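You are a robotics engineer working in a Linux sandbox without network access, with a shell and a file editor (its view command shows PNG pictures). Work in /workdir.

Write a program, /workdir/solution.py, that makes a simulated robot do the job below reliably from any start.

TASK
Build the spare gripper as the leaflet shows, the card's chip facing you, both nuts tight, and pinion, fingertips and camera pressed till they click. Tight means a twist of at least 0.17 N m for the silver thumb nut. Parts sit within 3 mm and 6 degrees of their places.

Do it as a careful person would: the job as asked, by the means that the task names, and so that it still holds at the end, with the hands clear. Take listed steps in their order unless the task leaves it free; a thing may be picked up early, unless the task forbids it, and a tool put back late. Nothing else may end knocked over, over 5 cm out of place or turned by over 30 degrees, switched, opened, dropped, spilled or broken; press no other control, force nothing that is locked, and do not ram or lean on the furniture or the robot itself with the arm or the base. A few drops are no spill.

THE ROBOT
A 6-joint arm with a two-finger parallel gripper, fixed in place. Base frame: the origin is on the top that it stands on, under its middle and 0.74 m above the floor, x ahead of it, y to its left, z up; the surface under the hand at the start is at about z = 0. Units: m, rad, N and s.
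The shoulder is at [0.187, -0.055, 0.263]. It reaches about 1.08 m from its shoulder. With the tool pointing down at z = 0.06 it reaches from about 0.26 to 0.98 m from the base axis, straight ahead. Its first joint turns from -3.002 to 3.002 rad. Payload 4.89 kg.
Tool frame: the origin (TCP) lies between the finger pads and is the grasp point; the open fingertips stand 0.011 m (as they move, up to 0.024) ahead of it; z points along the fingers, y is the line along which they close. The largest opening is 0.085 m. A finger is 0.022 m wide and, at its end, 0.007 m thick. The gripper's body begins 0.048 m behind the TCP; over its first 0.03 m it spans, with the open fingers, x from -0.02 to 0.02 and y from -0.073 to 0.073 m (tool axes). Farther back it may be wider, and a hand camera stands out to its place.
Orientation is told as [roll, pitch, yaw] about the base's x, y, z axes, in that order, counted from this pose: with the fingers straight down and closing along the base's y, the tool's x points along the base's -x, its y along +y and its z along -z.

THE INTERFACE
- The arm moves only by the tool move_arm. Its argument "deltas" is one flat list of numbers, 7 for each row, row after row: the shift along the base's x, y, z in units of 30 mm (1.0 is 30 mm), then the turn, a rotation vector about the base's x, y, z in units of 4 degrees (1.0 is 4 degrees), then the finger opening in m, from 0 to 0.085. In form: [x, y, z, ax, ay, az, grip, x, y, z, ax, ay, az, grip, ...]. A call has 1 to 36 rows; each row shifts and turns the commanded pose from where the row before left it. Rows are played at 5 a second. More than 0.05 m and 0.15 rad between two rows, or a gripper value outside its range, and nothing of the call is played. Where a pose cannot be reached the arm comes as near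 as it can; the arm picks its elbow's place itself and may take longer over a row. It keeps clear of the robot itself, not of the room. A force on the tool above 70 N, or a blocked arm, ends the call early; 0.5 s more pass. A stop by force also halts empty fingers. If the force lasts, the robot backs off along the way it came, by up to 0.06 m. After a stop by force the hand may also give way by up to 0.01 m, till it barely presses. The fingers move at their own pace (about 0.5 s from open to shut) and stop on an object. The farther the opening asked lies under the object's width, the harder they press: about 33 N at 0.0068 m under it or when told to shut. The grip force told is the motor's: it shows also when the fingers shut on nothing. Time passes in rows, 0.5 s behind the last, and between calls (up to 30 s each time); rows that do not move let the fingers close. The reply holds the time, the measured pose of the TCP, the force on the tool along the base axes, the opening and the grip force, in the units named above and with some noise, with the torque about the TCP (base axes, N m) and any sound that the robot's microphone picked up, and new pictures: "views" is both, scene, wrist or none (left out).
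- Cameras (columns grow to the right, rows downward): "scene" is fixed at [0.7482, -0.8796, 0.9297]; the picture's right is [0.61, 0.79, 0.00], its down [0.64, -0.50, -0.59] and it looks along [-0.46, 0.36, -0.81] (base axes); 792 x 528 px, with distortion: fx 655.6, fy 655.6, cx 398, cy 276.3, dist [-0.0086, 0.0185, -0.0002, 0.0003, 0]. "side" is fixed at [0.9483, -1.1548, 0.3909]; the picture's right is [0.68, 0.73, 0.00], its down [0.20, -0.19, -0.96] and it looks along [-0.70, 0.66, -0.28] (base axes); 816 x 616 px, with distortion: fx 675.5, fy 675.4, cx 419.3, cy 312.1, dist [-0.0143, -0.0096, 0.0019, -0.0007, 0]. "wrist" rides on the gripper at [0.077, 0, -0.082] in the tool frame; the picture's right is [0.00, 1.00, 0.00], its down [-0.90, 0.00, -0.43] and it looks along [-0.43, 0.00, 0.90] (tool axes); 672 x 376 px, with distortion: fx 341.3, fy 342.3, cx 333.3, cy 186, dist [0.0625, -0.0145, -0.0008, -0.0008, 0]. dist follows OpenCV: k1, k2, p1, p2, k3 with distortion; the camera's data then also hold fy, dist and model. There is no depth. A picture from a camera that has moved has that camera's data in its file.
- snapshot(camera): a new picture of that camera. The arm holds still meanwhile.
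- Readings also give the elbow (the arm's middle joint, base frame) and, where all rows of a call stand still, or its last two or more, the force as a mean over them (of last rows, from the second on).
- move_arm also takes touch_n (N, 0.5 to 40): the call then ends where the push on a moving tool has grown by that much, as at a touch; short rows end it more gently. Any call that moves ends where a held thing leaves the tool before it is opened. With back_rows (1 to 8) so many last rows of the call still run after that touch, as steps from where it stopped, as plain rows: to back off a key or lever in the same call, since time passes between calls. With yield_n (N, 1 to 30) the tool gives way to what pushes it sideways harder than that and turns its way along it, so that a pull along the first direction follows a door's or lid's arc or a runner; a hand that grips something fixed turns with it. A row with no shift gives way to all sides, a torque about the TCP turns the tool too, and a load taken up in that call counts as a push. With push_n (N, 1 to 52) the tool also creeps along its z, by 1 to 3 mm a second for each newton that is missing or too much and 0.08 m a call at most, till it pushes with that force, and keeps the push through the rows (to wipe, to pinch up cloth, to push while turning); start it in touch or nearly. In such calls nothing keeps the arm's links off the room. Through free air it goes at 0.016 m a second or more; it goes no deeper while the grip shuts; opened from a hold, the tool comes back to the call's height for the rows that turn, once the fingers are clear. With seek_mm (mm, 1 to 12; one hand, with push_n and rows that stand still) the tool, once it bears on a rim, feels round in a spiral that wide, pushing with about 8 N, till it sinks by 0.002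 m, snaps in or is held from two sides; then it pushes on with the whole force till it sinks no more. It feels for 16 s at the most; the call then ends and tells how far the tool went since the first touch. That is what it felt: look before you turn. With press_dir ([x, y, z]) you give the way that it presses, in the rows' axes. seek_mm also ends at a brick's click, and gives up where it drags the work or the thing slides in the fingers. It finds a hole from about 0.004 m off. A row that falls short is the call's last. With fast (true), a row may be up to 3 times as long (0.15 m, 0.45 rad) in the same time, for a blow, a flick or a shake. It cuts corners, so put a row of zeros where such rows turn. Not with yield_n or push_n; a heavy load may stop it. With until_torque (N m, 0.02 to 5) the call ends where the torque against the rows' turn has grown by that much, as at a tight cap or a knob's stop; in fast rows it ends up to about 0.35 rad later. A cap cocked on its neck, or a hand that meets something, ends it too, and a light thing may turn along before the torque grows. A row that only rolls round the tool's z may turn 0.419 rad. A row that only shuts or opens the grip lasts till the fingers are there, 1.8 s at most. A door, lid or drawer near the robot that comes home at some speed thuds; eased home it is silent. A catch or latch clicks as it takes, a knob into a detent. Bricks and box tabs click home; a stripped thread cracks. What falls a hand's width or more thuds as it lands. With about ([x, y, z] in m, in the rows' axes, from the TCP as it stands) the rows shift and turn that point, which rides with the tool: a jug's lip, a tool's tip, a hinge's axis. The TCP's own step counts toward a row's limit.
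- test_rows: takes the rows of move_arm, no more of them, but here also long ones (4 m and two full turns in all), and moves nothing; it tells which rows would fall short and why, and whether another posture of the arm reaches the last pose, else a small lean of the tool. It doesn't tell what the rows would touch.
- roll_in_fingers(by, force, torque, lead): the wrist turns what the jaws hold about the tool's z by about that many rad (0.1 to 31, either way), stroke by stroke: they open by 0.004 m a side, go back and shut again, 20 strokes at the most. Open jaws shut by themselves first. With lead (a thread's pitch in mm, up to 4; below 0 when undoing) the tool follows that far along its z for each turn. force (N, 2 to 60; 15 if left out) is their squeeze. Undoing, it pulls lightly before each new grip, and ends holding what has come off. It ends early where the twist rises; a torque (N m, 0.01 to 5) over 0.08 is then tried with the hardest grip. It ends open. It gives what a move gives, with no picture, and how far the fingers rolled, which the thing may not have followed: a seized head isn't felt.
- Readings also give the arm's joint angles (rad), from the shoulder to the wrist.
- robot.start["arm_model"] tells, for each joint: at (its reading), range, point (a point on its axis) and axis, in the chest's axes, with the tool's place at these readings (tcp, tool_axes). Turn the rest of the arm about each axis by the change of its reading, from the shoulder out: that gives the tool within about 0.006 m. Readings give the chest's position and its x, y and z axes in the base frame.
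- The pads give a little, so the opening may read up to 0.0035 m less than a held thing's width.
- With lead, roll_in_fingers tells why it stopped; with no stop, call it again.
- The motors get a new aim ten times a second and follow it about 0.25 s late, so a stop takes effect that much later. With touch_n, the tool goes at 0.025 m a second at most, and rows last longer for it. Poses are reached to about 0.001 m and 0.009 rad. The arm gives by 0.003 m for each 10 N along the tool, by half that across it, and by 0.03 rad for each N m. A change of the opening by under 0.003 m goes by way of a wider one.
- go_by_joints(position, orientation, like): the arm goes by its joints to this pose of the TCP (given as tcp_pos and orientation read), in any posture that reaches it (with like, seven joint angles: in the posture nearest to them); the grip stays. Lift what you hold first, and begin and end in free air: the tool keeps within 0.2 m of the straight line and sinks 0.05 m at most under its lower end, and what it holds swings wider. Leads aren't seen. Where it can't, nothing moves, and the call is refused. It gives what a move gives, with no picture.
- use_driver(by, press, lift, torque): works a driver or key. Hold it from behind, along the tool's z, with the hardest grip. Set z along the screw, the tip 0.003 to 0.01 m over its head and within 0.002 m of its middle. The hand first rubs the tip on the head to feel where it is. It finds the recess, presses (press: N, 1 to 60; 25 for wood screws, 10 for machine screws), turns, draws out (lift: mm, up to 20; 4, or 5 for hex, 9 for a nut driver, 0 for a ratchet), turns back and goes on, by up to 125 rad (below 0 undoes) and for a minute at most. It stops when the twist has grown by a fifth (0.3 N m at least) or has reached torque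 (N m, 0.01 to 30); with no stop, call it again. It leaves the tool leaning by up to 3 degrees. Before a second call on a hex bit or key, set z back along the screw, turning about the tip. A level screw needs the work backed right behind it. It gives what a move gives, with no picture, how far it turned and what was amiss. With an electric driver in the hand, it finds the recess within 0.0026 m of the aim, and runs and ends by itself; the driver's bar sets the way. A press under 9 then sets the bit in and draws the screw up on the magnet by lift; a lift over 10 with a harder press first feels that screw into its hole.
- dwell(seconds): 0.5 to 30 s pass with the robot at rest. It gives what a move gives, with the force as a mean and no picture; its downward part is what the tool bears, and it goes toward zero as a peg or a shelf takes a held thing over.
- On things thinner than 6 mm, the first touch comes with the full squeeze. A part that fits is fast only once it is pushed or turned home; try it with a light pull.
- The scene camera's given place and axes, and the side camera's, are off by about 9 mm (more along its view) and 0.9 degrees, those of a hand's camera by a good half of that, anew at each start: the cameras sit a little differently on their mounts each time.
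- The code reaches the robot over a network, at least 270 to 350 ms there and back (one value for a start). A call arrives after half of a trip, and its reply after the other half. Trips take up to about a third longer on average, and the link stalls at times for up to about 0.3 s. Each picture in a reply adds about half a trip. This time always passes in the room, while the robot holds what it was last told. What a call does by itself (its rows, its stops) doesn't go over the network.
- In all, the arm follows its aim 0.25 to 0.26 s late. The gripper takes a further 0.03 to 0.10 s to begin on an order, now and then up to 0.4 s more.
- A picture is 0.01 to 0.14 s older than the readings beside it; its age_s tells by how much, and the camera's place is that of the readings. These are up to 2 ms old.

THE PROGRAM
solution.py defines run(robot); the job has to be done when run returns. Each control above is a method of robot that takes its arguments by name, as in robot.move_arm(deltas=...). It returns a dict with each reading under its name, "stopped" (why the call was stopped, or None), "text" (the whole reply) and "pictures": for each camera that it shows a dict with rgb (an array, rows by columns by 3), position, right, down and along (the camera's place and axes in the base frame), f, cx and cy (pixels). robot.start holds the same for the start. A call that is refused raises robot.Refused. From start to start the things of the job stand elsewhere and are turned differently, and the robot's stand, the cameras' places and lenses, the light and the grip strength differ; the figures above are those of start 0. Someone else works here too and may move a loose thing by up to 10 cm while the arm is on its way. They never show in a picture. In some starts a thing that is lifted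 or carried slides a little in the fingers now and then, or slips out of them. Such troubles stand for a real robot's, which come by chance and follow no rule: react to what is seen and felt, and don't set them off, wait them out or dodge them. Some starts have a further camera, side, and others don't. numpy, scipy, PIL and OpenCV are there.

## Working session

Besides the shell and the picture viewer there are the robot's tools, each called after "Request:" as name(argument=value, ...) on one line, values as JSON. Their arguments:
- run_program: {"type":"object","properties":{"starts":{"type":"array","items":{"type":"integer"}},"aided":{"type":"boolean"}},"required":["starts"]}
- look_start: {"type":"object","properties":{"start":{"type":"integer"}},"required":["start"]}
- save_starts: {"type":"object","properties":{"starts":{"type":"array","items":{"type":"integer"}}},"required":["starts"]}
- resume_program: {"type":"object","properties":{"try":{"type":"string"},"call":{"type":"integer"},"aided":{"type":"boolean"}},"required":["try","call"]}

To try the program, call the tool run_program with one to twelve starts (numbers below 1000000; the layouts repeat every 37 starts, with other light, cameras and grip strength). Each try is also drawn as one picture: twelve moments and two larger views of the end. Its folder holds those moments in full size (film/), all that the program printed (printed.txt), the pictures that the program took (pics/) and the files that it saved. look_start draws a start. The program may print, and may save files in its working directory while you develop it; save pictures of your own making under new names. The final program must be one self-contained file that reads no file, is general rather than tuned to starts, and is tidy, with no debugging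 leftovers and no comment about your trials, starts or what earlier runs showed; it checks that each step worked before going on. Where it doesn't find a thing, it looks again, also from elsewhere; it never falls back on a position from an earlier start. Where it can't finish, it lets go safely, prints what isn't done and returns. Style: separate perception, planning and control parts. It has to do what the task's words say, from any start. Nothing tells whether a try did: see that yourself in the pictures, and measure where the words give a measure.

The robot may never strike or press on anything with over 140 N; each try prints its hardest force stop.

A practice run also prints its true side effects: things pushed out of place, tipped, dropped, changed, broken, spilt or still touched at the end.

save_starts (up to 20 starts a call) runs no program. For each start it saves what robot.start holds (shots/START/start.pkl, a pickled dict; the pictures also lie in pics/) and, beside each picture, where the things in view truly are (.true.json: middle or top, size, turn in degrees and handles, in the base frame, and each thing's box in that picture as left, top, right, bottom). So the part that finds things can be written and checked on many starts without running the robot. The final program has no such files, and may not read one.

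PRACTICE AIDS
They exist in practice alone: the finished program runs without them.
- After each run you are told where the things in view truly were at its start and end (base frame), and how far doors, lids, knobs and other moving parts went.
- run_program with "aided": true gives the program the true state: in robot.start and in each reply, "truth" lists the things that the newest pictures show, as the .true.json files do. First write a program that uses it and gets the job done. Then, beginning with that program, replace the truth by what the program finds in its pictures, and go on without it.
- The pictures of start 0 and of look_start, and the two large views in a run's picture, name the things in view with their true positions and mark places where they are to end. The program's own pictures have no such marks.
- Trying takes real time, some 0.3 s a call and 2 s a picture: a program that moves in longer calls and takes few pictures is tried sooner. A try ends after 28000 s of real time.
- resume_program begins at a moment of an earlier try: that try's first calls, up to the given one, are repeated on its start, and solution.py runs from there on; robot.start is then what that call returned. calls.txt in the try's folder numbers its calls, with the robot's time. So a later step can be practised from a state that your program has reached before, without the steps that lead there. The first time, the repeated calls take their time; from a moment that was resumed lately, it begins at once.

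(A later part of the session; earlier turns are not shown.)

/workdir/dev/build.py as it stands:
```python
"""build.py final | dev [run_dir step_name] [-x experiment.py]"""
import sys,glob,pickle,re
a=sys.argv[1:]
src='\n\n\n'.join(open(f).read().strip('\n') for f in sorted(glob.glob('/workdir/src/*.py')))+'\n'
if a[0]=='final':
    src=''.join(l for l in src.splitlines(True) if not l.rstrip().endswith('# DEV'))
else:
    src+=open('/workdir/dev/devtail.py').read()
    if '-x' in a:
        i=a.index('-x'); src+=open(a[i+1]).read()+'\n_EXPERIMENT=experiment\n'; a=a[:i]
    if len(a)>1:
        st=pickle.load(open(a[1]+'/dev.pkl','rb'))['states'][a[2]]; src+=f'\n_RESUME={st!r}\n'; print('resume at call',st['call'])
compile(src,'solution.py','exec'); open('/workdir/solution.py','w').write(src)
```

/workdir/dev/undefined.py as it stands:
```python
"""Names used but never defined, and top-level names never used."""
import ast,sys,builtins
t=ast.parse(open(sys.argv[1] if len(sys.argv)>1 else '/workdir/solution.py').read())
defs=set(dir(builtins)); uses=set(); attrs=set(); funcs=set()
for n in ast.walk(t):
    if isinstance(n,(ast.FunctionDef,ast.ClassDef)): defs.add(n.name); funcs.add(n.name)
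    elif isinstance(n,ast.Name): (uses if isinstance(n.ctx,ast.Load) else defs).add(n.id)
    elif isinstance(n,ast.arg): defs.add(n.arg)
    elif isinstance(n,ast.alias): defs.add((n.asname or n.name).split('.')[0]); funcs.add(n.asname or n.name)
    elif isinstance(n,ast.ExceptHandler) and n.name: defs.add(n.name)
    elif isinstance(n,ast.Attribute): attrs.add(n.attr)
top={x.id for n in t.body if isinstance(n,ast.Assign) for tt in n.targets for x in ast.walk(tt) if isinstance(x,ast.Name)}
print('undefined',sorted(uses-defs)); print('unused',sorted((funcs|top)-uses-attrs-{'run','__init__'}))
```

```bash
cd /workdir && ls && wc -l src/*.py
```

```text
dev
pics
runs
shots
solution.py
src
start0
tmp
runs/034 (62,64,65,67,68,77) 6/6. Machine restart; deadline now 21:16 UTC
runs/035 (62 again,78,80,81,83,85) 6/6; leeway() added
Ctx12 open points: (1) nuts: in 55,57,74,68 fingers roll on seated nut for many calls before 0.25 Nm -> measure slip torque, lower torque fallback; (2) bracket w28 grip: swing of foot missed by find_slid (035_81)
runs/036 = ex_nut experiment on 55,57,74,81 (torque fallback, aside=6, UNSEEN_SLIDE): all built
   102 src/10_geometry.py
   155 src/20_shape.py
   211 src/30_kit.py
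   618 src/40_perception.py
   616 src/50_planning.py
   199 src/60_arm.py
   200 src/65_lookout.py
   434 src/70_job.py
  2535 total
```

```bash
cd /workdir && export OMP_NUM_THREADS=1 OPENBLAS_NUM_THREADS=1 && diff -r src tmp/src_v10 && python3 dev/build.py final && python3 dev/undefined.py; wc -l solution.py; grep -n "open(\|pickle\|truth\|DEV\|import " solution.py
```

```text
undefined []
unused []
2492 solution.py
7:import heapq
8:import itertools
9:import re
10:from dataclasses import dataclass, field, replace
11:from functools import cached_property, lru_cache, partial
13:import cv2
14:import numpy as np
15:from scipy.spatial import ConvexHull
16:from scipy.spatial.distance import cdist
17:from scipy.spatial.transform import Rotation
```

```bash
cd /workdir && cat src/70_job.py
```

```text
# ======================================================================================
# Control: the job
# ======================================================================================

MOVES_PER_STEP = 32
SEATED = 1.5 * MM  # a part that is felt to stand no higher than this is home
ENTERED = 3 * MM  # a part that has gone this far down its pin stays on it
UNSEEN_SLIDE = 12 * MM  # a part doesn't slide further than this between the pads without being seen to
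SLIDE_ALLOWED = 1.3 * MM  # how far a rack may end from its place
OFFSETS = (0, 2.5, -2.5, 5, -5, 0, 7.5, -7.5)  # where (mm) along the pads to feel for a hole, miss after miss


def leeway(step):
    """How high over its seat a part may be felt to stand, and still be let go and checked by sight."""
    if step.base:  # to pull it off again could pull out the part that carries it
        return step.depth * MM - ENTERED
    if not step.kind.stands:  # only its socket can hold it for a new grip
        return step.depth * MM / 2
    return SEATED


class Builder:
    """Takes the steps in their order; each is checked, and tried anew where it failed."""

    def __init__(self, robot):
        self.world = World()
        self.arm = Arm(robot, self.world)
        self.lookout = Lookout(self.arm, self.world, robot.start)
        self.tried = []  # the tool poses at which, in this step, the fingers have gone for a part
        self.misses = 0  # how often the part in the hand has failed to go in
        self.slips = 0  # how often the fingers have slipped round the step's nut
        self.has_slid = False  # the part in the hand has moved between the pads
        self.missing = None  # where to look first for the step's part, if it has gone astray

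    def build(self):
        self.lookout.survey()
        for step in STEPS:
            self.mount(step)
        self.inspect()

    def mount(self, step):
        if step.name in self.world.done: return  # DEV
        checkpoint(self, step.name)  # DEV
        self.arm.fastened, self.tried = False, []
        self.misses = self.slips = hindrances = 0
        for _ in range(MOVES_PER_STEP):
            self.arm.wary = hindrances > 0
            try:
                if self.arm.held:
                    self.deliver(step)
                elif self.missing is not None:
                    self.find_again(step)
                elif self.misses and step.base:
                    self.remount(step.base)
                else:
                    self.fetch(step)
            except Lost as lost:
                trace("LOST", lost.place / MM)  # DEV
                self.missing = lost.place
            except Hindered:
                trace("HINDERED", __import__("sys").exc_info()[1], self.arm.tool[:3, 3] / MM)  # DEV
                hindrances += 1
                if hindrances > 3:
                    raise
            if step.name in self.world.done:
                return
        raise Trouble(f"the {step.name} would not go into its place")

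    def remount(self, name):
        """Makes sure that a mounted part is still in its place, and puts it back if it is not."""
        step = next(step for step in STEPS if step.name == name)
        self.world.done.remove(name)
        self.missing = self.world.goal(step).middle
        self.mount(step)
        self.misses = 0

    # ---- picking up

    def first_in_reach(self, stances, shunned=()):
        """The first of the stances that the arm can travel to, and that is like none of the shunned poses; or None."""
        shunned = list(shunned)
        for stance in itertools.islice(stances, 600):
            if not any(alike(stance.tool, tool, 12 * MM, 7 * DEG) for tool in shunned):
                if self.arm.can_travel(stance.tool):
                    return stance
                shunned.append(stance.tool)
        return None

    def find_again(self, step):
        """Finds a part that has gone astray; it may have fallen into its own place."""
        if norm((self.missing - self.world.goal(step).middle)[:2]) < 0.02:
            self.accept(step, self.views_of(step))
        else:
            self.lookout.search(step.kind, self.missing)
            self.missing = None

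    def fetch(self, step):
        """Picks up a part for the step."""
        arm, world = self.arm, self.world
        if not any(thing.kind is step.kind for thing in world.loose):
            self.lookout.search(step.kind, apply(world.housing.frame, (0.1, 0, 0)))
        pick = (self.first_in_reach(picks_for(arm.model, world, step), self.tried)
                or self.first_in_reach(picks_for(arm.model, world, step)))
        if pick is None:
            return self.dislodge(next(thing for thing in world.loose if thing.kind is step.kind))
        self.tried.append(pick.tool)
        trace(step.name, "pick", pick.part.middle / MM, "w", pick.grip.width / MM, "yaw", yaw_of(pick.tool) / DEG, "lean", lean_of(pick.tool) / DEG, pick.grip.merit, pick.merit)  # DEV
        try:
            self.grasp(pick)
        except Lost:
            world.loose.remove(pick.site.part)
            raise
        world.loose.remove(pick.site.part)
        self.misses, self.has_slid = 0, False
        if step.kind in SLOTS and arm.part.is_upright:
            arm.move(shifted(arm.aim, 18 * MM * arm.part.frame[:3, 2]))
        arm.rise(picture=True)

    def dislodge(self, part):
        """Draws a part that can't be gripped into the open; one that stands in a slot is only looked at anew."""
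        arm = self.arm
        if part.kind in SLOTS and part.is_upright:
            self.world.loose.remove(part)
            raise Lost(part.middle)
        drag = self.first_in_reach(drags(arm.model, self.world, part), self.tried)
        if drag is None:
            raise Trouble(f"the {part.kind.name} can't be gripped where it lies")
        trace("  DRAG", part.kind.name, part.middle / MM, drag.shift / MM, yaw_of(drag.tool) / DEG, lean_of(drag.tool) / DEG)  # DEV
        self.tried.append(drag.tool)
        arm.travel(raised(drag.tool, 8 * MM), 0.0)
        if arm.lower(14 * MM, 3):
            arm.push(5, [shifted(arm.aim, share * drag.shift) for share in np.linspace(0, 1, 21)])
        trace("  dragged", (arm.tool - drag.tool)[:3, 3] / MM, arm.force)  # DEV
        self.world.loose.remove(part)
        self.missing = part.middle + drag.shift
        arm.rise()

    def sight(self, part, sure):
        """The part as the present picture shows it. It counts as lost if it should be seen and is not."""
        view, things = self.lookout.look(), self.world.things
        seen = refit(part, [view], things)
        mark = support(seen, [view], things, unseen=None)
        trace("  sight", (seen.middle - part.middle) / MM, mark)  # DEV
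        keep("sight", view, [seen], things)  # DEV
        if mark is not None and mark < sure:
            raise Lost(part.middle)
        return seen if mark is not None and mark > 0.35 else part

    def grasp(self, pick):
        """Comes down round a part, looking at it on the way, and closes on it."""
        arm, grip = self.arm, pick.grip
        arm.travel(arm.above(pick.tool), pick.opening, picture=True)
        part = self.sight(pick.part, 0.3)
        hover = part.corners[:, 2].max() + 0.012 - lowest(hand_at(pick.tool, pick.opening))
        for height in (hover, 0.0):
            tool = raised(part.frame @ grip.tool, height)
            if not arm.move(tool, touch_n=6, picture=height > 0) and arm.tool[2, 3] > tool[2, 3] + 1.5 * MM:
                arm.rise()
                raise Lost(part.middle)
            if height == 0:
                arm.settle(tool, within=0.7 * MM)
            part = self.sight(part, 0.15)
        arm.set_opening(0.0)
        trace("  closed", arm.opening / MM, arm.force)  # DEV
        if abs(arm.opening - grip.width) > 3.5 * MM:
            arm.set_opening(pick.opening)
            raise Lost(part.middle)
        arm.held = grip.as_seen(arm.tool, part)

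    def grip_has_changed(self):
        """Checks how the part lies in the hand. If it has moved, this is noted, and the hand is clear of the work."""
        arm, before, start = self.arm, self.arm.held, self.arm.aim
        part, pivot = before.part_at(np.eye(4)), before.pivot_at(np.eye(4))
        views = [self.lookout.look_in_hand()]
        keep("hold", views[0], [part])  # DEV
        if find_slid(part, views, pivot) or (part.kind is CARD and chip_is_opposite(part, views)):
            views = self.lookout.look_at_load()
            slid = find_slid(part, views, pivot)
            trace("  SUSPECT", part.kind.name, slid is not None)  # DEV
            for view in views: keep("load", view, [slid or part])  # DEV
            if slid:
                arm.held, self.has_slid = before.as_seen(np.eye(4), slid), True
                trace("  SLID", (inverse(arm.held.tool) @ before.tool)[:3, 3] / MM, turn_between(before.tool, arm.held.tool) / DEG, support(slid, views))  # DEV
            if part.kind is CARD and chip_is_opposite(slid or part, views):
                arm.held = arm.held.turned_round()
                trace("  card turned round")  # DEV
            if arm.held is before:
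                arm.move(start, touch_n=5, picture=True)
        return arm.held is not before

    # ---- putting down

    def deliver(self, step):
        """Takes the held part to its place; where this grip doesn't allow that, to a free spot for a new grip."""
        arm = self.arm
        self.grip_has_changed()
        needs_new_grip = step.kind.stands and self.misses + self.has_slid >= (1 if step.base else 2)
        put = self.first_in_reach(puts_for(arm.model, self.world, step, arm.held, needs_new_grip))
        if put is None:
            raise Trouble(f"the {step.kind.name} can't be put down as it is held")
        trace("  put", "goal" if put.site.step else "BENCH", put.part.frame[2, :3], "yaw", yaw_of(put.tool) / DEG, "lean", lean_of(put.tool) / DEG, put.merit)  # DEV
        arm.travel(arm.above(put.tool), picture=True)
        if self.grip_has_changed():
            return
        if put.site.step:
            self.insert(step, put)
        else:
            self.set_down(put.tool)
            raise Lost(put.part.middle)

    def set_down(self, tool):
        """Lowers the held part onto the bench, which it meets a little under this pose, and lets go."""
        arm = self.arm
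        if arm.move(raised(tool, 4 * MM), touch_n=4):
            arm.lower(SET_DOWN_DROP + 8 * MM, 2)
        arm.ease()
        arm.let_go(3 * MM)
        arm.move(raised(arm.aim, 0.04), touch_n=6)

    def insert(self, step, put):
        """Lines the held part up over its place, presses it home and lets go. It stays held if it won't go in."""
        arm, world = self.arm, self.world
        foot = inverse(arm.held.tool)[:3, 3]
        slide = self.measure_slide(step.side, [self.lookout.look()]) if step.side else np.zeros(3)
        goal = world.goal(step)
        aside = OFFSETS[self.misses % len(OFFSETS)] * MM * unit(np.cross(put.tool[:3, 1], (0, 0, 1)))
        mouth = shifted(put.tool, slide + aside + (0, 0, (step.depth + 3) * MM))
        arm.move(mouth, touch_n=5, picture=True)
        if self.grip_has_changed():
            return
        arm.settle(mouth, foot)
        arm.fastened = False
        if not self.press_home(step, goal):
            self.misses += 1
            arm.ease()
            arm.rise(picture=True)
            return
        arm.ease()
        if step.side:
            self.slide_home(step)
        arm.let_go(PUT_GAP)
        self.missing = goal.middle
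        if step.fixing == "screws":
            self.tighten(step, THREAD_LENGTH)
        else:
            arm.move(raised(arm.aim, 0.06), picture=True)
        if step.kind is CARD and put.part.frame[:3, 1] @ goal.frame[:3, 1] < 0:
            world.loose.append(put.part)
            self.missing = None
        else:
            self.accept(step, [self.lookout.look()])

    def press_home(self, step, goal):
        """Lowers the held part and feels for its place. True if it has gone in far enough to be let go."""
        arm = self.arm
        seat = goal.frame[2, 3] + (THREAD_LENGTH if step.fixing == "screws" else 0.0)

        def gap():
            return lowest([arm.part]) - seat if step.kind.reversible else arm.part.frame[2, 3] - seat

        arm.lower(gap() + 3 * MM, 4)
        trace("  touch", gap() / MM, arm.force, arm.fastened)  # DEV
        for _ in range(4):
            if arm.push(8) < MM or gap() < 0.5 * MM:
                break
        trace("  push", gap() / MM, arm.force, arm.fastened)  # DEV
        if gap() > SEATED:
            arm.push(10, seek_mm=3)
            trace("  seek", gap() / MM, arm.force, arm.fastened, arm.reply["stopped"])  # DEV
        if step.fixing == "clicks" and not arm.fastened and abs(gap()) < 4 * MM:
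            arm.push(14)
            trace("  harder", gap() / MM, arm.force, arm.fastened)  # DEV
        is_centred = norm((arm.part.frame - goal.frame)[:2, 3]) < step.aside * MM
        if arm.fastened or (is_centred and -2 * SEATED < gap() < leeway(step)):
            return True
        if abs(gap()) > UNSEEN_SLIDE:
            return False
        views, things = [self.lookout.look()], self.world.things
        seen = find_on_seat(goal, step.depth * MM, views, things)
        trace("  by sight", (seen.frame[2, 3] - seat) / MM, support(seen, views, things), support(arm.part, views, things))  # DEV
        keep("pressed", views[0], [seen], things)  # DEV
        is_low = abs(seen.frame[2, 3] - seat) < max(2.5, 0.25 * step.depth) * MM
        return is_low and support(seen, views, things) > max(0.55, support(arm.part, views, things) - 0.1)

    def upright_hand(self, step, height, opening):
        """The upright tool pose on the axis of the step's part, with the fingertips this high over its foot."""
        foot = self.world.goal(step).frame[:3, 3]
        return tool_pose(foot + (0, 0, height + fingertip_lead(opening)), yaw_of(self.arm.aim))

    def tighten(self, step, height):
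        """Screws down a nut that stands so high over its seat, till it is tight."""
        arm, width = self.arm, np.ptp(NUT.shape.corners[:, 0])
        seated = self.upright_hand(step, 8 * MM, width)
        tool, torque = raised(seated, height), NUT_TORQUES[min(self.slips, len(NUT_TORQUES) - 1)]
        if lean_of(arm.aim) > 3 * DEG or norm(arm.aim[:3, 3] - tool[:3, 3]) > 0.012:
            arm.travel(raised(tool, 0.025), width + 10 * MM)
        arm.move(tool, touch_n=6)
        arm.settle(tool)
        for _ in range(8):
            arm.screw(25, torque, THREAD_PITCH_MM)
            height = arm.tool[2, 3] - seated[2, 3]
            trace("  screw", (arm.tool - seated)[:3, 3] / MM, torque, arm.reply["stopped"])  # DEV
            if arm.fastened and height > 4 * MM:  # it has jammed at the top of the thread
                arm.screw(-np.pi, torque, -THREAD_PITCH_MM)
            elif arm.fastened or height < -3 * MM:
                break
        arm.move(raised(arm.aim, 0.06), picture=True)

    def press_on(self, step):
        """Presses a part with the shut fingers till it clicks."""
        arm = self.arm
        arm.travel(self.upright_hand(step, step.kind.shape.high[2] + 0.015, 0.0), 0.0)
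        arm.lower(0.02, 4)
        for force in (15, 25, 35):
            if not arm.fastened:
                arm.push(force)
                trace("  PRESS", force, arm.tool[2, 3] / MM, arm.fastened)  # DEV
        arm.rise()
        if not arm.fastened:
            raise Trouble(f"the {step.name} does not click")

    # ---- checking

    def views_of(self, step):
        return self.lookout.look_round(self.world.goal(step).middle, leans=(0, 15 * DEG))

    def accept(self, step, views):
        """Counts the step as done if its part is seen in its place; else fastens it, or finds where it is."""
        world = self.world
        if step.side and len(views) > 1:
            self.measure_slide(step.side, views)
        goal, things = world.goal(step), world.things
        part = find_on_seat(goal, step.depth * MM, views, things)
        mark, height = support(part, views, things), part.frame[2, 3] - goal.frame[2, 3]
        trace("  placed", (part.frame - goal.frame)[:3, 3] / MM, mark, len(views), self.arm.fastened)  # DEV
        for view in views: keep("placed", view, [part], things)  # DEV
        if len(views) == 1 and (mark < 0.45 or height > 2 * MM):
            return
        if mark < 0.35:
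            self.lookout.search(step.kind, goal.middle)
        elif step.fixing == "clicks" and not self.arm.fastened and height < step.depth * MM - ENTERED / 2:
            return self.press_on(step)
        elif step.fixing == "screws" and not self.arm.fastened and height < THREAD_LENGTH + 2 * MM:
            self.slips += int(height < 2.5 * MM)
            return self.tighten(step, height)
        elif step.kind is CARD and chip_is_opposite(part, views, things):
            world.loose.append(part.at(part.frame @ upright(0, 0, 0, np.pi)))
        elif height > 2.5 * MM:
            world.loose.append(part)
        else:
            world.done.append(step.name)
        self.missing = None

    def measure_slide(self, side, views):
        """Notes how far a rack has slid, from what the views show of it and its parts. Returns the change."""
        world, shifts = self.world, []
        things, along = world.things, world.housing.frame[:3, 1]
        for part in world.mounted(side)[:2]:
            pivot = shifted(world.housing.frame, part.middle - world.housing.frame[:3, 3])
            seen = fit(part, views, things, ON_ITS_RUNNER, pivot, reaches=(8, 4, 2, 1.5))
            if support(seen, views, things) > 0.45:
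                shifts.append((seen.middle - part.middle) @ along)
        change = np.mean(shifts) if shifts else 0.0
        world.slides[side] += change
        trace("  slide", side, np.array(shifts) / MM, world.slides[side] / MM)  # DEV
        return change * along

    def slide_home(self, step):
        """Moves the held part, and the rack that it slides with, along the runner to its place."""
        arm, world = self.arm, self.world
        world.slides[step.side] = 0.0
        along = world.housing.frame[:3, 1]
        for _ in range(5):
            way = (world.goal(step).middle - arm.part.middle) @ along
            if abs(way) < 0.4 * MM:
                break
            arm.play([shifted(arm.aim, 0.75 * np.clip(way, -2 * MM, 2 * MM) * along)], touch_n=6)
        world.slides[step.side] = (arm.part.middle - world.goal(step).middle) @ along
        trace("  slid home", way / MM, arm.force)  # DEV

    def inspect(self):
        """Looks the gripper over, and sets right a rack that has slid."""
        world = self.world
        checkpoint(self, "inspect")  # DEV
        for attempt in range(3):
            views = self.lookout.look_round(apply(world.housing.frame, (0, 0, 0.1)), 0.24, (-10 * DEG, 0))
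            for side in world.slides:
                self.measure_slide(side, views)
            astray = [step for step in STEPS if step.kind is TIP and abs(world.slides[step.side]) > SLIDE_ALLOWED]
            for view in views: keep("inspect", view, world.things)  # DEV
            if not astray or attempt == 2:
                break
            for step in astray:
                self.nudge(step)
        things = world.things
        for step in (step for step in STEPS if step.kind is not RACK):  # a rack is hidden, but its finger stands on it
            if support(fit(world.goal(step), views, things, ON_ITS_SEAT), views, things, unseen=1.0) < 0.25:
                world.done.remove(step.name)
        trace("inspect", [f"{t.kind.name[:4]}{support(fit(t, views, world.things, ON_ITS_SEAT), views, world.things, -1):.2f}" for t in world.mounted()])  # DEV

    def nudge(self, step):
        """Takes hold of a mounted part and slides it, with its rack, to its place."""
        arm, world = self.arm, self.world
        site = targets(world, step)[0]
        for pick in itertools.islice(transfers(arm.model, world, [site.part], site, FIRM), 1):
            self.grasp(pick)
            self.slide_home(step)
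            arm.let_go(PUT_GAP)
            arm.rise()

    def leave(self):
        """Puts down what is still in the hand, and takes the hand away from the work."""
        arm, world = self.arm, self.world
        if arm.held:
            step = next(step for step in STEPS if step.name not in world.done)
            put = self.first_in_reach(puts_for(arm.model, world, step, arm.held, only_on_bench=True))
            tool = put.tool if put else shifted(arm.aim, np.r_[world.free_spot(), 0] - arm.part.middle)
            tool = raised(tool, max(0.0, SET_DOWN_DROP - lowest(arm.carried(tool))))
            arm.travel(arm.above(tool))
            self.set_down(tool)
        if world.housing:
            arm.travel(tool_pose(apply(world.housing.frame, (0.12, 0, 0.28)), yaw_of(arm.aim)))


def run(robot):
    builder = Builder(robot)
    for part_of_job in (builder.build, builder.leave):
        try:
            part_of_job()
        except Exception as trouble:  # whatever has gone wrong, the hand is to let go and get clear
            trace(__import__("traceback").format_exc())  # DEV
            print("Stopped:", trouble)
    undone = [step.name for step in STEPS if step.name not in builder.world.done]
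    print("Not done: " + ", ".join(undone) if undone else "The gripper is built.")
```

Request:
run_program(starts=[88,91,103,112,113,116])

```text
start 88: the program ran to its end; ended at 313 s after 85 calls; force stops 0; side effects: grip motor on the floor; picture: runs/037_start88/film.png
truly, at the start (base frame, m): gear motor middle [0.463, -0.662, 0.019], turned 96.0 degrees; teal cover plate middle [0.32, -0.714, 0.004], turned 93.0 degrees; blue spacer middle [0.447, -0.733, 0.006], turned 66.0 degrees; steel roller middle [0.33, -0.827, 0.005], turned 102.0 degrees; red end stop middle [0.446, -0.169, 0.007], turned 98.0 degrees; toothed rack middle [0.236, -0.787, 0.016], turned 91.0 degrees; orange finger middle [0.317, -0.388, 0.037], turned 66.0 degrees; blue spacer middle [0.445, -0.837, 0.006], turned 107.0 degrees; steel roller middle [0.412, -0.902, 0.005], turned 103.0 degrees; red end stop middle [0.396, -0.074, 0.007], turned 116.0 degrees; toothed rack middle [0.172, -0.789, 0.016], turned 102.0 degrees; orange finger middle [0.212, -0.352, 0.037], turned 115.0 degrees; green circuit card middle [0.179, -0.26, 0.031], turned 82.0 degrees; camera bracket middle [0.188, -0.186, 0.045], turned 82.0 degrees; brass pinion middle [0.395, -0.747, 0.005], turned 128.0 degrees; rubber fingertip middle [0.387, -0.322, 0.012], turned 81.0 degrees
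truly, at the end (base frame, m): gear motor middle [0.224, -0.704, -0.727], turned 101.0 degrees; teal cover plate middle [0.32, -0.714, 0.004], turned 93.0 degrees; blue spacer middle [0.447, -0.733, 0.006], turned 66.0 degrees; steel roller middle [0.33, -0.827, 0.005], turned 102.0 degrees; red end stop middle [0.446, -0.169, 0.007], turned 98.0 degrees; toothed rack middle [0.236, -0.787, 0.016], turned 91.0 degrees; orange finger middle [0.317, -0.388, 0.037], turned 66.0 degrees; blue spacer middle [0.445, -0.837, 0.006], turned 107.0 degrees; steel roller middle [0.412, -0.902, 0.005], turned 103.0 degrees; red end stop middle [0.396, -0.074, 0.007], turned 116.0 degrees; toothed rack middle [0.172, -0.789, 0.016], turned 102.0 degrees; orange finger middle [0.212, -0.352, 0.037], turned 115.0 degrees; green circuit card middle [0.179, -0.26, 0.031], turned 82.0 degrees; camera bracket middle [0.188, -0.186, 0.045], turned 82.0 degrees; brass pinion middle [0.395, -0.747, 0.005], turned 128.0 degrees; rubber fingertip middle [0.387, -0.322, 0.012], turned 81.0 degrees
Stopped: the motor was not found
Not done: motor, pinion, left spacer, right spacer, back roller, front roller, left end stop, right end stop, left rack, right rack, cover, left nut, right nut, bracket, card, left finger, right finger, left fingertip, right fingertip, camera

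start 91: the program ran to its end; ended at 1644 s after 522 calls; force stops 0; side effects: none; picture: runs/037_start91/film.png
truly, at the start (base frame, m): gear motor middle [0.367, -0.591, 0.018], turned 107.0 degrees; teal cover plate middle [0.348, -0.686, 0.004], turned 116.0 degrees; blue spacer middle [0.469, -0.794, 0.006], turned 102.0 degrees; steel roller middle [0.273, -0.813, 0.004], turned 121.0 degrees; red end stop middle [0.387, -0.265, 0.007], turned 115.0 degrees; toothed rack middle [0.243, -0.695, 0.015], turned 79.0 degrees; orange finger middle [0.234, -0.372, 0.036], turned 94.0 degrees; blue spacer middle [0.299, -0.869, 0.006], turned 85.0 degrees; steel roller middle [0.305, -0.922, 0.004], turned 65.0 degrees; red end stop middle [0.445, -0.219, 0.007], turned 127.0 degrees; toothed rack middle [0.099, -0.739, 0.015], turned 80.0 degrees; orange finger middle [0.286, -0.241, 0.036], turned 98.0 degrees; green circuit card middle [0.169, -0.266, 0.031], turned 92.0 degrees; camera bracket middle [0.166, -0.191, 0.044], turned 92.0 degrees; brass pinion middle [0.315, -0.771, 0.004], turned 81.0 degrees; rubber fingertip middle [0.248, -0.312, 0.012], turned 65.0 degrees
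truly, at the end (base frame, m): gear motor middle [0.27, -0.49, 0.052], turned 106.0 degrees; teal cover plate middle [0.269, -0.489, 0.078], turned 90.0 degrees; blue spacer middle [0.27, -0.521, 0.068], turned 86.0 degrees; steel roller middle [0.238, -0.525, 0.066], turned 167.0 degrees; red end stop middle [0.27, -0.403, 0.069], turned 56.0 degrees; toothed rack middle [0.276, -0.5, 0.077], turned 89.0 degrees; orange finger middle [0.269, -0.552, 0.113], turned 90.0 degrees; blue spacer middle [0.27, -0.46, 0.068], turned 84.0 degrees; steel roller middle [0.302, -0.455, 0.066], turned 110.0 degrees; red end stop middle [0.27, -0.577, 0.069], turned 82.0 degrees; toothed rack middle [0.264, -0.479, 0.077], turned -90.0 degrees; orange finger middle [0.27, -0.428, 0.113], turned -90.0 degrees; green circuit card middle [0.217, -0.49, 0.057], turned 90.0 degrees; camera bracket middle [0.326, -0.49, 0.07], turned 90.0 degrees; brass pinion middle [0.27, -0.49, 0.068], turned 94.0 degrees; rubber fingertip middle [0.269, -0.545, 0.149], turned 90.0 degrees
The gripper is built.

start 103: the program ran to its end; ended at 1615 s after 504 calls; force stops 0; side effects: none; picture: runs/037_start103/film.png
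truly, at the start (base frame, m): gear motor middle [0.412, -0.592, 0.019], turned 107.0 degrees; teal cover plate middle [0.346, -0.693, 0.004], turned 95.0 degrees; blue spacer middle [0.423, -0.736, 0.006], turned 88.0 degrees; steel roller middle [0.387, -0.773, 0.005], turned 111.0 degrees; red end stop middle [0.408, -0.19, 0.007], turned 122.0 degrees; toothed rack middle [0.246, -0.775, 0.016], turned 84.0 degrees; orange finger middle [0.354, -0.422, 0.037], turned 113.0 degrees; blue spacer middle [0.429, -0.9, 0.006], turned 64.0 degrees; steel roller middle [0.313, -0.788, 0.005], turned 123.0 degrees; red end stop middle [0.347, -0.054, 0.007], turned 91.0 degrees; toothed rack middle [0.176, -0.746, 0.016], turned 97.0 degrees; orange finger middle [0.353, -0.372, 0.037], turned 63.0 degrees; green circuit card middle [0.196, -0.314, 0.031], turned 101.0 degrees; camera bracket middle [0.181, -0.24, 0.045], turned 101.0 degrees; brass pinion middle [0.437, -0.687, 0.005], turned 120.0 degrees; rubber fingertip middle [0.265, -0.314, 0.012], turned 64.0 degrees
truly, at the end (base frame, m): gear motor middle [0.27, -0.49, 0.053], turned 93.0 degrees; teal cover plate middle [0.271, -0.489, 0.078], turned 90.0 degrees; blue spacer middle [0.27, -0.52, 0.068], turned 74.0 degrees; steel roller middle [0.238, -0.525, 0.067], turned 142.0 degrees; red end stop middle [0.27, -0.577, 0.069], turned 77.0 degrees; toothed rack middle [0.276, -0.5, 0.078], turned 90.0 degrees; orange finger middle [0.27, -0.552, 0.114], turned 90.0 degrees; blue spacer middle [0.269, -0.46, 0.068], turned 47.0 degrees; steel roller middle [0.302, -0.455, 0.067], turned 153.0 degrees; red end stop middle [0.27, -0.403, 0.069], turned 61.0 degrees; toothed rack middle [0.264, -0.48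, 0.078], turned -90.0 degrees; orange finger middle [0.271, -0.428, 0.114], turned -90.0 degrees; green circuit card middle [0.217, -0.49, 0.057], turned 90.0 degrees; camera bracket middle [0.326, -0.49, 0.07], turned 90.0 degrees; brass pinion middle [0.27, -0.49, 0.068], turned 120.0 degrees; rubber fingertip middle [0.27, -0.545, 0.149], turned 90.0 degrees
The gripper is built.

start 112: the program ran to its end; ended at 1596 s after 490 calls; force stops 0; side effects: none; picture: runs/037_start112/film.png
truly, at the start (base frame, m): gear motor middle [0.391, -0.633, 0.019], turned 86.0 degrees; teal cover plate middle [0.337, -0.741, 0.004], turned 105.0 degrees; blue spacer middle [0.432, -0.815, 0.006], turned 85.0 degrees; steel roller middle [0.273, -0.873, 0.005], turned 120.0 degrees; red end stop middle [0.378, -0.152, 0.007], turned 86.0 degrees; toothed rack middle [0.252, -0.739, 0.016], turned 98.0 degrees; orange finger middle [0.275, -0.339, 0.037], turned 73.0 degrees; blue spacer middle [0.39, -0.825, 0.006], turned 58.0 degrees; steel roller middle [0.289, -0.928, 0.005], turned 79.0 degrees; red end stop middle [0.401, -0.093, 0.007], turned 123.0 degrees; toothed rack middle [0.177, -0.688, 0.016], turned 80.0 degrees; orange finger middle [0.288, -0.269, 0.037], turned 88.0 degrees; green circuit card middle [0.189, -0.312, 0.031], turned 119.0 degrees; camera bracket middle [0.152, -0.247, 0.045], turned 119.0 degrees; brass pinion middle [0.423, -0.746, 0.005], turned 121.0 degrees; rubber fingertip middle [0.357, -0.35, 0.012], turned 64.0 degrees
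truly, at the end (base frame, m): gear motor middle [0.27, -0.49, 0.053], turned 71.0 degrees; teal cover plate middle [0.27, -0.49, 0.078], turned 90.0 degrees; blue spacer middle [0.27, -0.521, 0.068], turned 102.0 degrees; steel roller middle [0.238, -0.525, 0.067], turned 165.0 degrees; red end stop middle [0.27, -0.577, 0.069], turned 41.0 degrees; toothed rack middle [0.264, -0.481, 0.078], turned -90.0 degrees; orange finger middle [0.27, -0.429, 0.114], turned -90.0 degrees; blue spacer middle [0.27, -0.46, 0.068], turned 43.0 degrees; steel roller middle [0.302, -0.455, 0.067], turned 124.0 degrees; red end stop middle [0.27, -0.403, 0.069], turned 92.0 degrees; toothed rack middle [0.275, -0.501, 0.078], turned 90.0 degrees; orange finger middle [0.269, -0.553, 0.114], turned 90.0 degrees; green circuit card middle [0.217, -0.49, 0.057], turned 90.0 degrees; camera bracket middle [0.326, -0.49, 0.07], turned 90.0 degrees; brass pinion middle [0.27, -0.49, 0.068], turned 107.0 degrees; rubber fingertip middle [0.269, -0.546, 0.149], turned 90.0 degrees
The gripper is built.

start 113: the program ran to its end; ended at 1840 s after 583 calls; force stops 0; side effects: none; picture: runs/037_start113/film.png
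truly, at the start (base frame, m): gear motor middle [0.401, -0.623, 0.019], turned 84.0 degrees; teal cover plate middle [0.326, -0.722, 0.004], turned 71.0 degrees; blue spacer middle [0.473, -0.762, 0.006], turned 66.0 degrees; steel roller middle [0.275, -0.874, 0.005], turned 62.0 degrees; red end stop middle [0.396, -0.226, 0.007], turned 116.0 degrees; toothed rack middle [0.229, -0.774, 0.016], turned 92.0 degrees; orange finger middle [0.317, -0.373, 0.037], turned 99.0 degrees; blue spacer middle [0.42, -0.719, 0.006], turned 97.0 degrees; steel roller middle [0.426, -0.752, 0.005], turned 71.0 degrees; red end stop middle [0.464, -0.158, 0.007], turned 82.0 degrees; toothed rack middle [0.165, -0.752, 0.016], turned 88.0 degrees; orange finger middle [0.326, -0.21, 0.037], turned 92.0 degrees; green circuit card middle [0.194, -0.344, 0.031], turned 81.0 degrees; camera bracket middle [0.205, -0.27, 0.045], turned 81.0 degrees; brass pinion middle [0.345, -0.609, 0.005], turned 113.0 degrees; rubber fingertip middle [0.361, -0.334, 0.012], turned 90.0 degrees
truly, at the end (base frame, m): gear motor middle [0.27, -0.49, 0.053], turned 84.0 degrees; teal cover plate middle [0.271, -0.489, 0.078], turned 90.0 degrees; blue spacer middle [0.27, -0.46, 0.068], turned 50.0 degrees; steel roller middle [0.302, -0.455, 0.067], turned 107.0 degrees; red end stop middle [0.27, -0.403, 0.069], turned 100.0 degrees; toothed rack middle [0.276, -0.498, 0.078], turned 90.0 degrees; orange finger middle [0.27, -0.551, 0.114], turned 90.0 degrees; blue spacer middle [0.27, -0.519, 0.068], turned 82.0 degrees; steel roller middle [0.238, -0.525, 0.067], turned 100.0 degrees; red end stop middle [0.27, -0.577, 0.069], turned 38.0 degrees; toothed rack middle [0.264, -0.48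, 0.078], turned -91.0 degrees; orange finger middle [0.271, -0.428, 0.114], turned -90.0 degrees; green circuit card middle [0.217, -0.49, 0.057], turned 90.0 degrees; camera bracket middle [0.326, -0.49, 0.07], turned 90.0 degrees; brass pinion middle [0.27, -0.49, 0.068], turned 115.0 degrees; rubber fingertip middle [0.27, -0.544, 0.149], turned 90.0 degrees
The gripper is built.

start 116: the program ran to its end; ended at 1774 s after 572 calls; force stops 0; side effects: none; picture: runs/037_start116/film.png
truly, at the start (base frame, m): gear motor middle [0.462, -0.57, 0.019], turned 120.0 degrees; teal cover plate middle [0.334, -0.663, 0.004], turned 55.0 degrees; blue spacer middle [0.345, -0.866, 0.006], turned 70.0 degrees; steel roller middle [0.47, -0.71, 0.005], turned 59.0 degrees; red end stop middle [0.305, -0.264, 0.007], turned 105.0 degrees; toothed rack middle [0.241, -0.756, 0.016], turned 89.0 degrees; orange finger middle [0.368, -0.428, 0.037], turned 79.0 degrees; blue spacer middle [0.452, -0.764, 0.006], turned 59.0 degrees; steel roller middle [0.276, -0.879, 0.005], turned 91.0 degrees; red end stop middle [0.417, -0.115, 0.007], turned 92.0 degrees; toothed rack middle [0.176, -0.725, 0.016], turned 90.0 degrees; orange finger middle [0.235, -0.213, 0.037], turned 116.0 degrees; green circuit card middle [0.161, -0.281, 0.031], turned 87.0 degrees; camera bracket middle [0.167, -0.206, 0.045], turned 87.0 degrees; brass pinion middle [0.417, -0.702, 0.005], turned 113.0 degrees; rubber fingertip middle [0.257, -0.279, 0.012], turned 100.0 degrees
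truly, at the end (base frame, m): gear motor middle [0.269, -0.49, 0.053], turned 106.0 degrees; teal cover plate middle [0.269, -0.49, 0.078], turned 90.0 degrees; blue spacer middle [0.269, -0.46, 0.068], turned 55.0 degrees; steel roller middle [0.301, -0.455, 0.067], turned 89.0 degrees; red end stop middle [0.27, -0.403, 0.069], turned 150.0 degrees; toothed rack middle [0.276, -0.5, 0.078], turned 90.0 degrees; orange finger middle [0.27, -0.552, 0.114], turned 90.0 degrees; blue spacer middle [0.27, -0.52, 0.068], turned 44.0 degrees; steel roller middle [0.237, -0.524, 0.067], turned 136.0 degrees; red end stop middle [0.27, -0.576, 0.069], turned 47.0 degrees; toothed rack middle [0.263, -0.481, 0.078], turned -90.0 degrees; orange finger middle [0.269, -0.429, 0.114], turned -89.0 degrees; green circuit card middle [0.217, -0.49, 0.057], turned 90.0 degrees; camera bracket middle [0.326, -0.489, 0.07], turned 90.0 degrees; brass pinion middle [0.269, -0.49, 0.068], turned 116.0 degrees; rubber fingertip middle [0.27, -0.545, 0.149], turned 90.0 degrees
The gripper is built.
```

View /workdir/runs/037_start88/film.png

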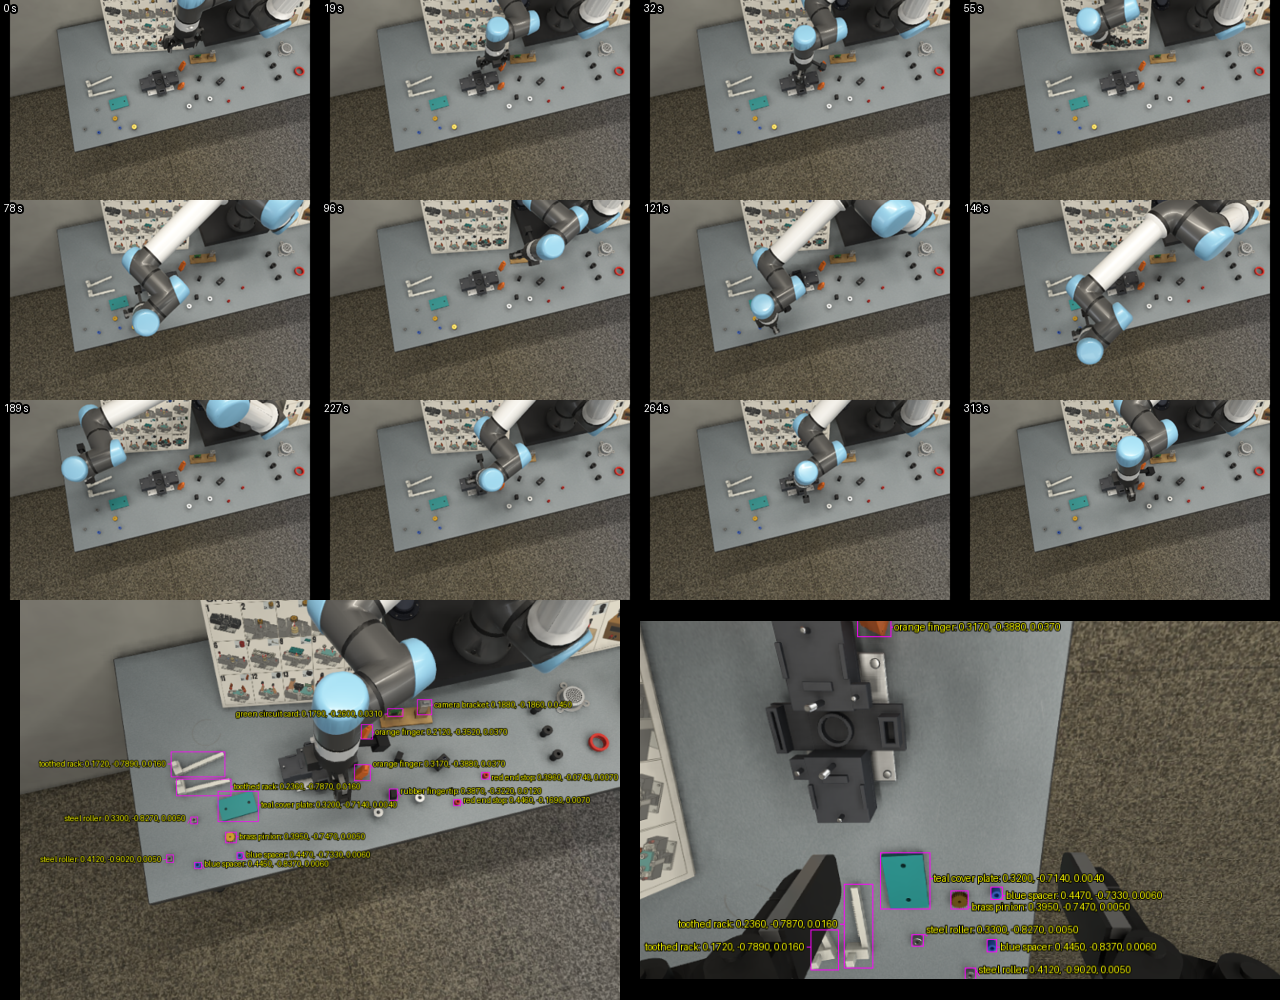

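```bash
cd /workdir; ls runs/037_start88 runs/037_start88/pics | head -80; cut -c1-260 runs/037_start88/calls.txt | head -60
```

```text
runs/037_start88:
calls.txt
film
film.png
pics
printed.txt
solution.py

runs/037_start88/pics:
000_scene.json
000_scene.png
000_side.json
000_side.png
000_wrist.json
000_wrist.png
002_wrist.json
002_wrist.png
005_wrist.json
005_wrist.png
008_wrist.json
008_wrist.png
011_wrist.json
011_wrist.png
014_wrist.json
014_wrist.png
017_wrist.json
017_wrist.png
020_wrist.json
020_wrist.png
025_wrist.json
025_wrist.png
027_wrist.json
027_wrist.png
032_wrist.json
032_wrist.png
035_wrist.json
035_wrist.png
038_wrist.json
038_wrist.png
041_wrist.json
041_wrist.png
044_wrist.json
044_wrist.png
048_wrist.json
048_wrist.png
050_wrist.json
050_wrist.png
053_wrist.json
053_wrist.png
055_wrist.json
055_wrist.png
059_wrist.json
059_wrist.png
062_wrist.json
062_wrist.png
064_wrist.json
064_wrist.png
067_wrist.json
067_wrist.png
071_wrist.json
071_wrist.png
076_wrist.json
076_wrist.png
078_wrist.json
078_wrist.png
081_wrist.json
081_wrist.png
083_wrist.json
083_wrist.png
086_wrist.json
086_wrist.png
088_wrist.json
088_wrist.png
091_wrist.json
091_wrist.png
093_wrist.json
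093_wrist.png
096_wrist.json
096_wrist.png
099_wrist.json
1 0.3 s test_rows
2 5.3 s move_arm
3 7.2 s test_rows
4 12.9 s move_arm
5 13.7 s test_rows
6 18.5 s move_arm
7 19.4 s test_rows
8 25.0 s move_arm
9 25.9 s test_rows
10 31.6 s move_arm
11 32.5 s test_rows
12 38.2 s move_arm
13 39.2 s test_rows
14 44.9 s move_arm
15 46.9 s test_rows
16 55.1 s move_arm
17 58.3 s move_arm
18 58.9 s test_rows
19 64.8 s move_arm
20 66.2 s test_rows
21 67.1 s test_rows
22 67.5 s test_rows
23 72.3 s move_arm
24 72.8 s test_rows
25 78.3 s move_arm
26 78.8 s test_rows
27 84.1 s move_arm
28 84.6 s test_rows
29 89.9 s move_arm
30 90.4 s test_rows
31 95.6 s move_arm
32 112.9 s test_rows
33 120.6 s move_arm
34 124.9 s move_arm
35 128.2 s move_arm
36 129.3 s move_arm
37 131.2 s move_arm
38 134.8 s move_arm
39 135.4 s test_rows
40 138.8 s move_arm
41 145.7 s move_arm
42 146.4 s test_rows
43 152.1 s move_arm
44 152.6 s test_rows
45 159.7 s move_arm
46 160.3 s test_rows
47 167.3 s move_arm
48 179.3 s test_rows
49 187.6 s move_arm
50 189.4 s move_arm
51 190.8 s test_rows
52 191.6 s test_rows
53 192.0 s test_rows
54 196.8 s move_arm
55 197.3 s test_rows
56 202.8 s move_arm
57 203.3 s test_rows
58 208.6 s move_arm
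59 209.1 s test_rows
60 214.3 s move_arm
```

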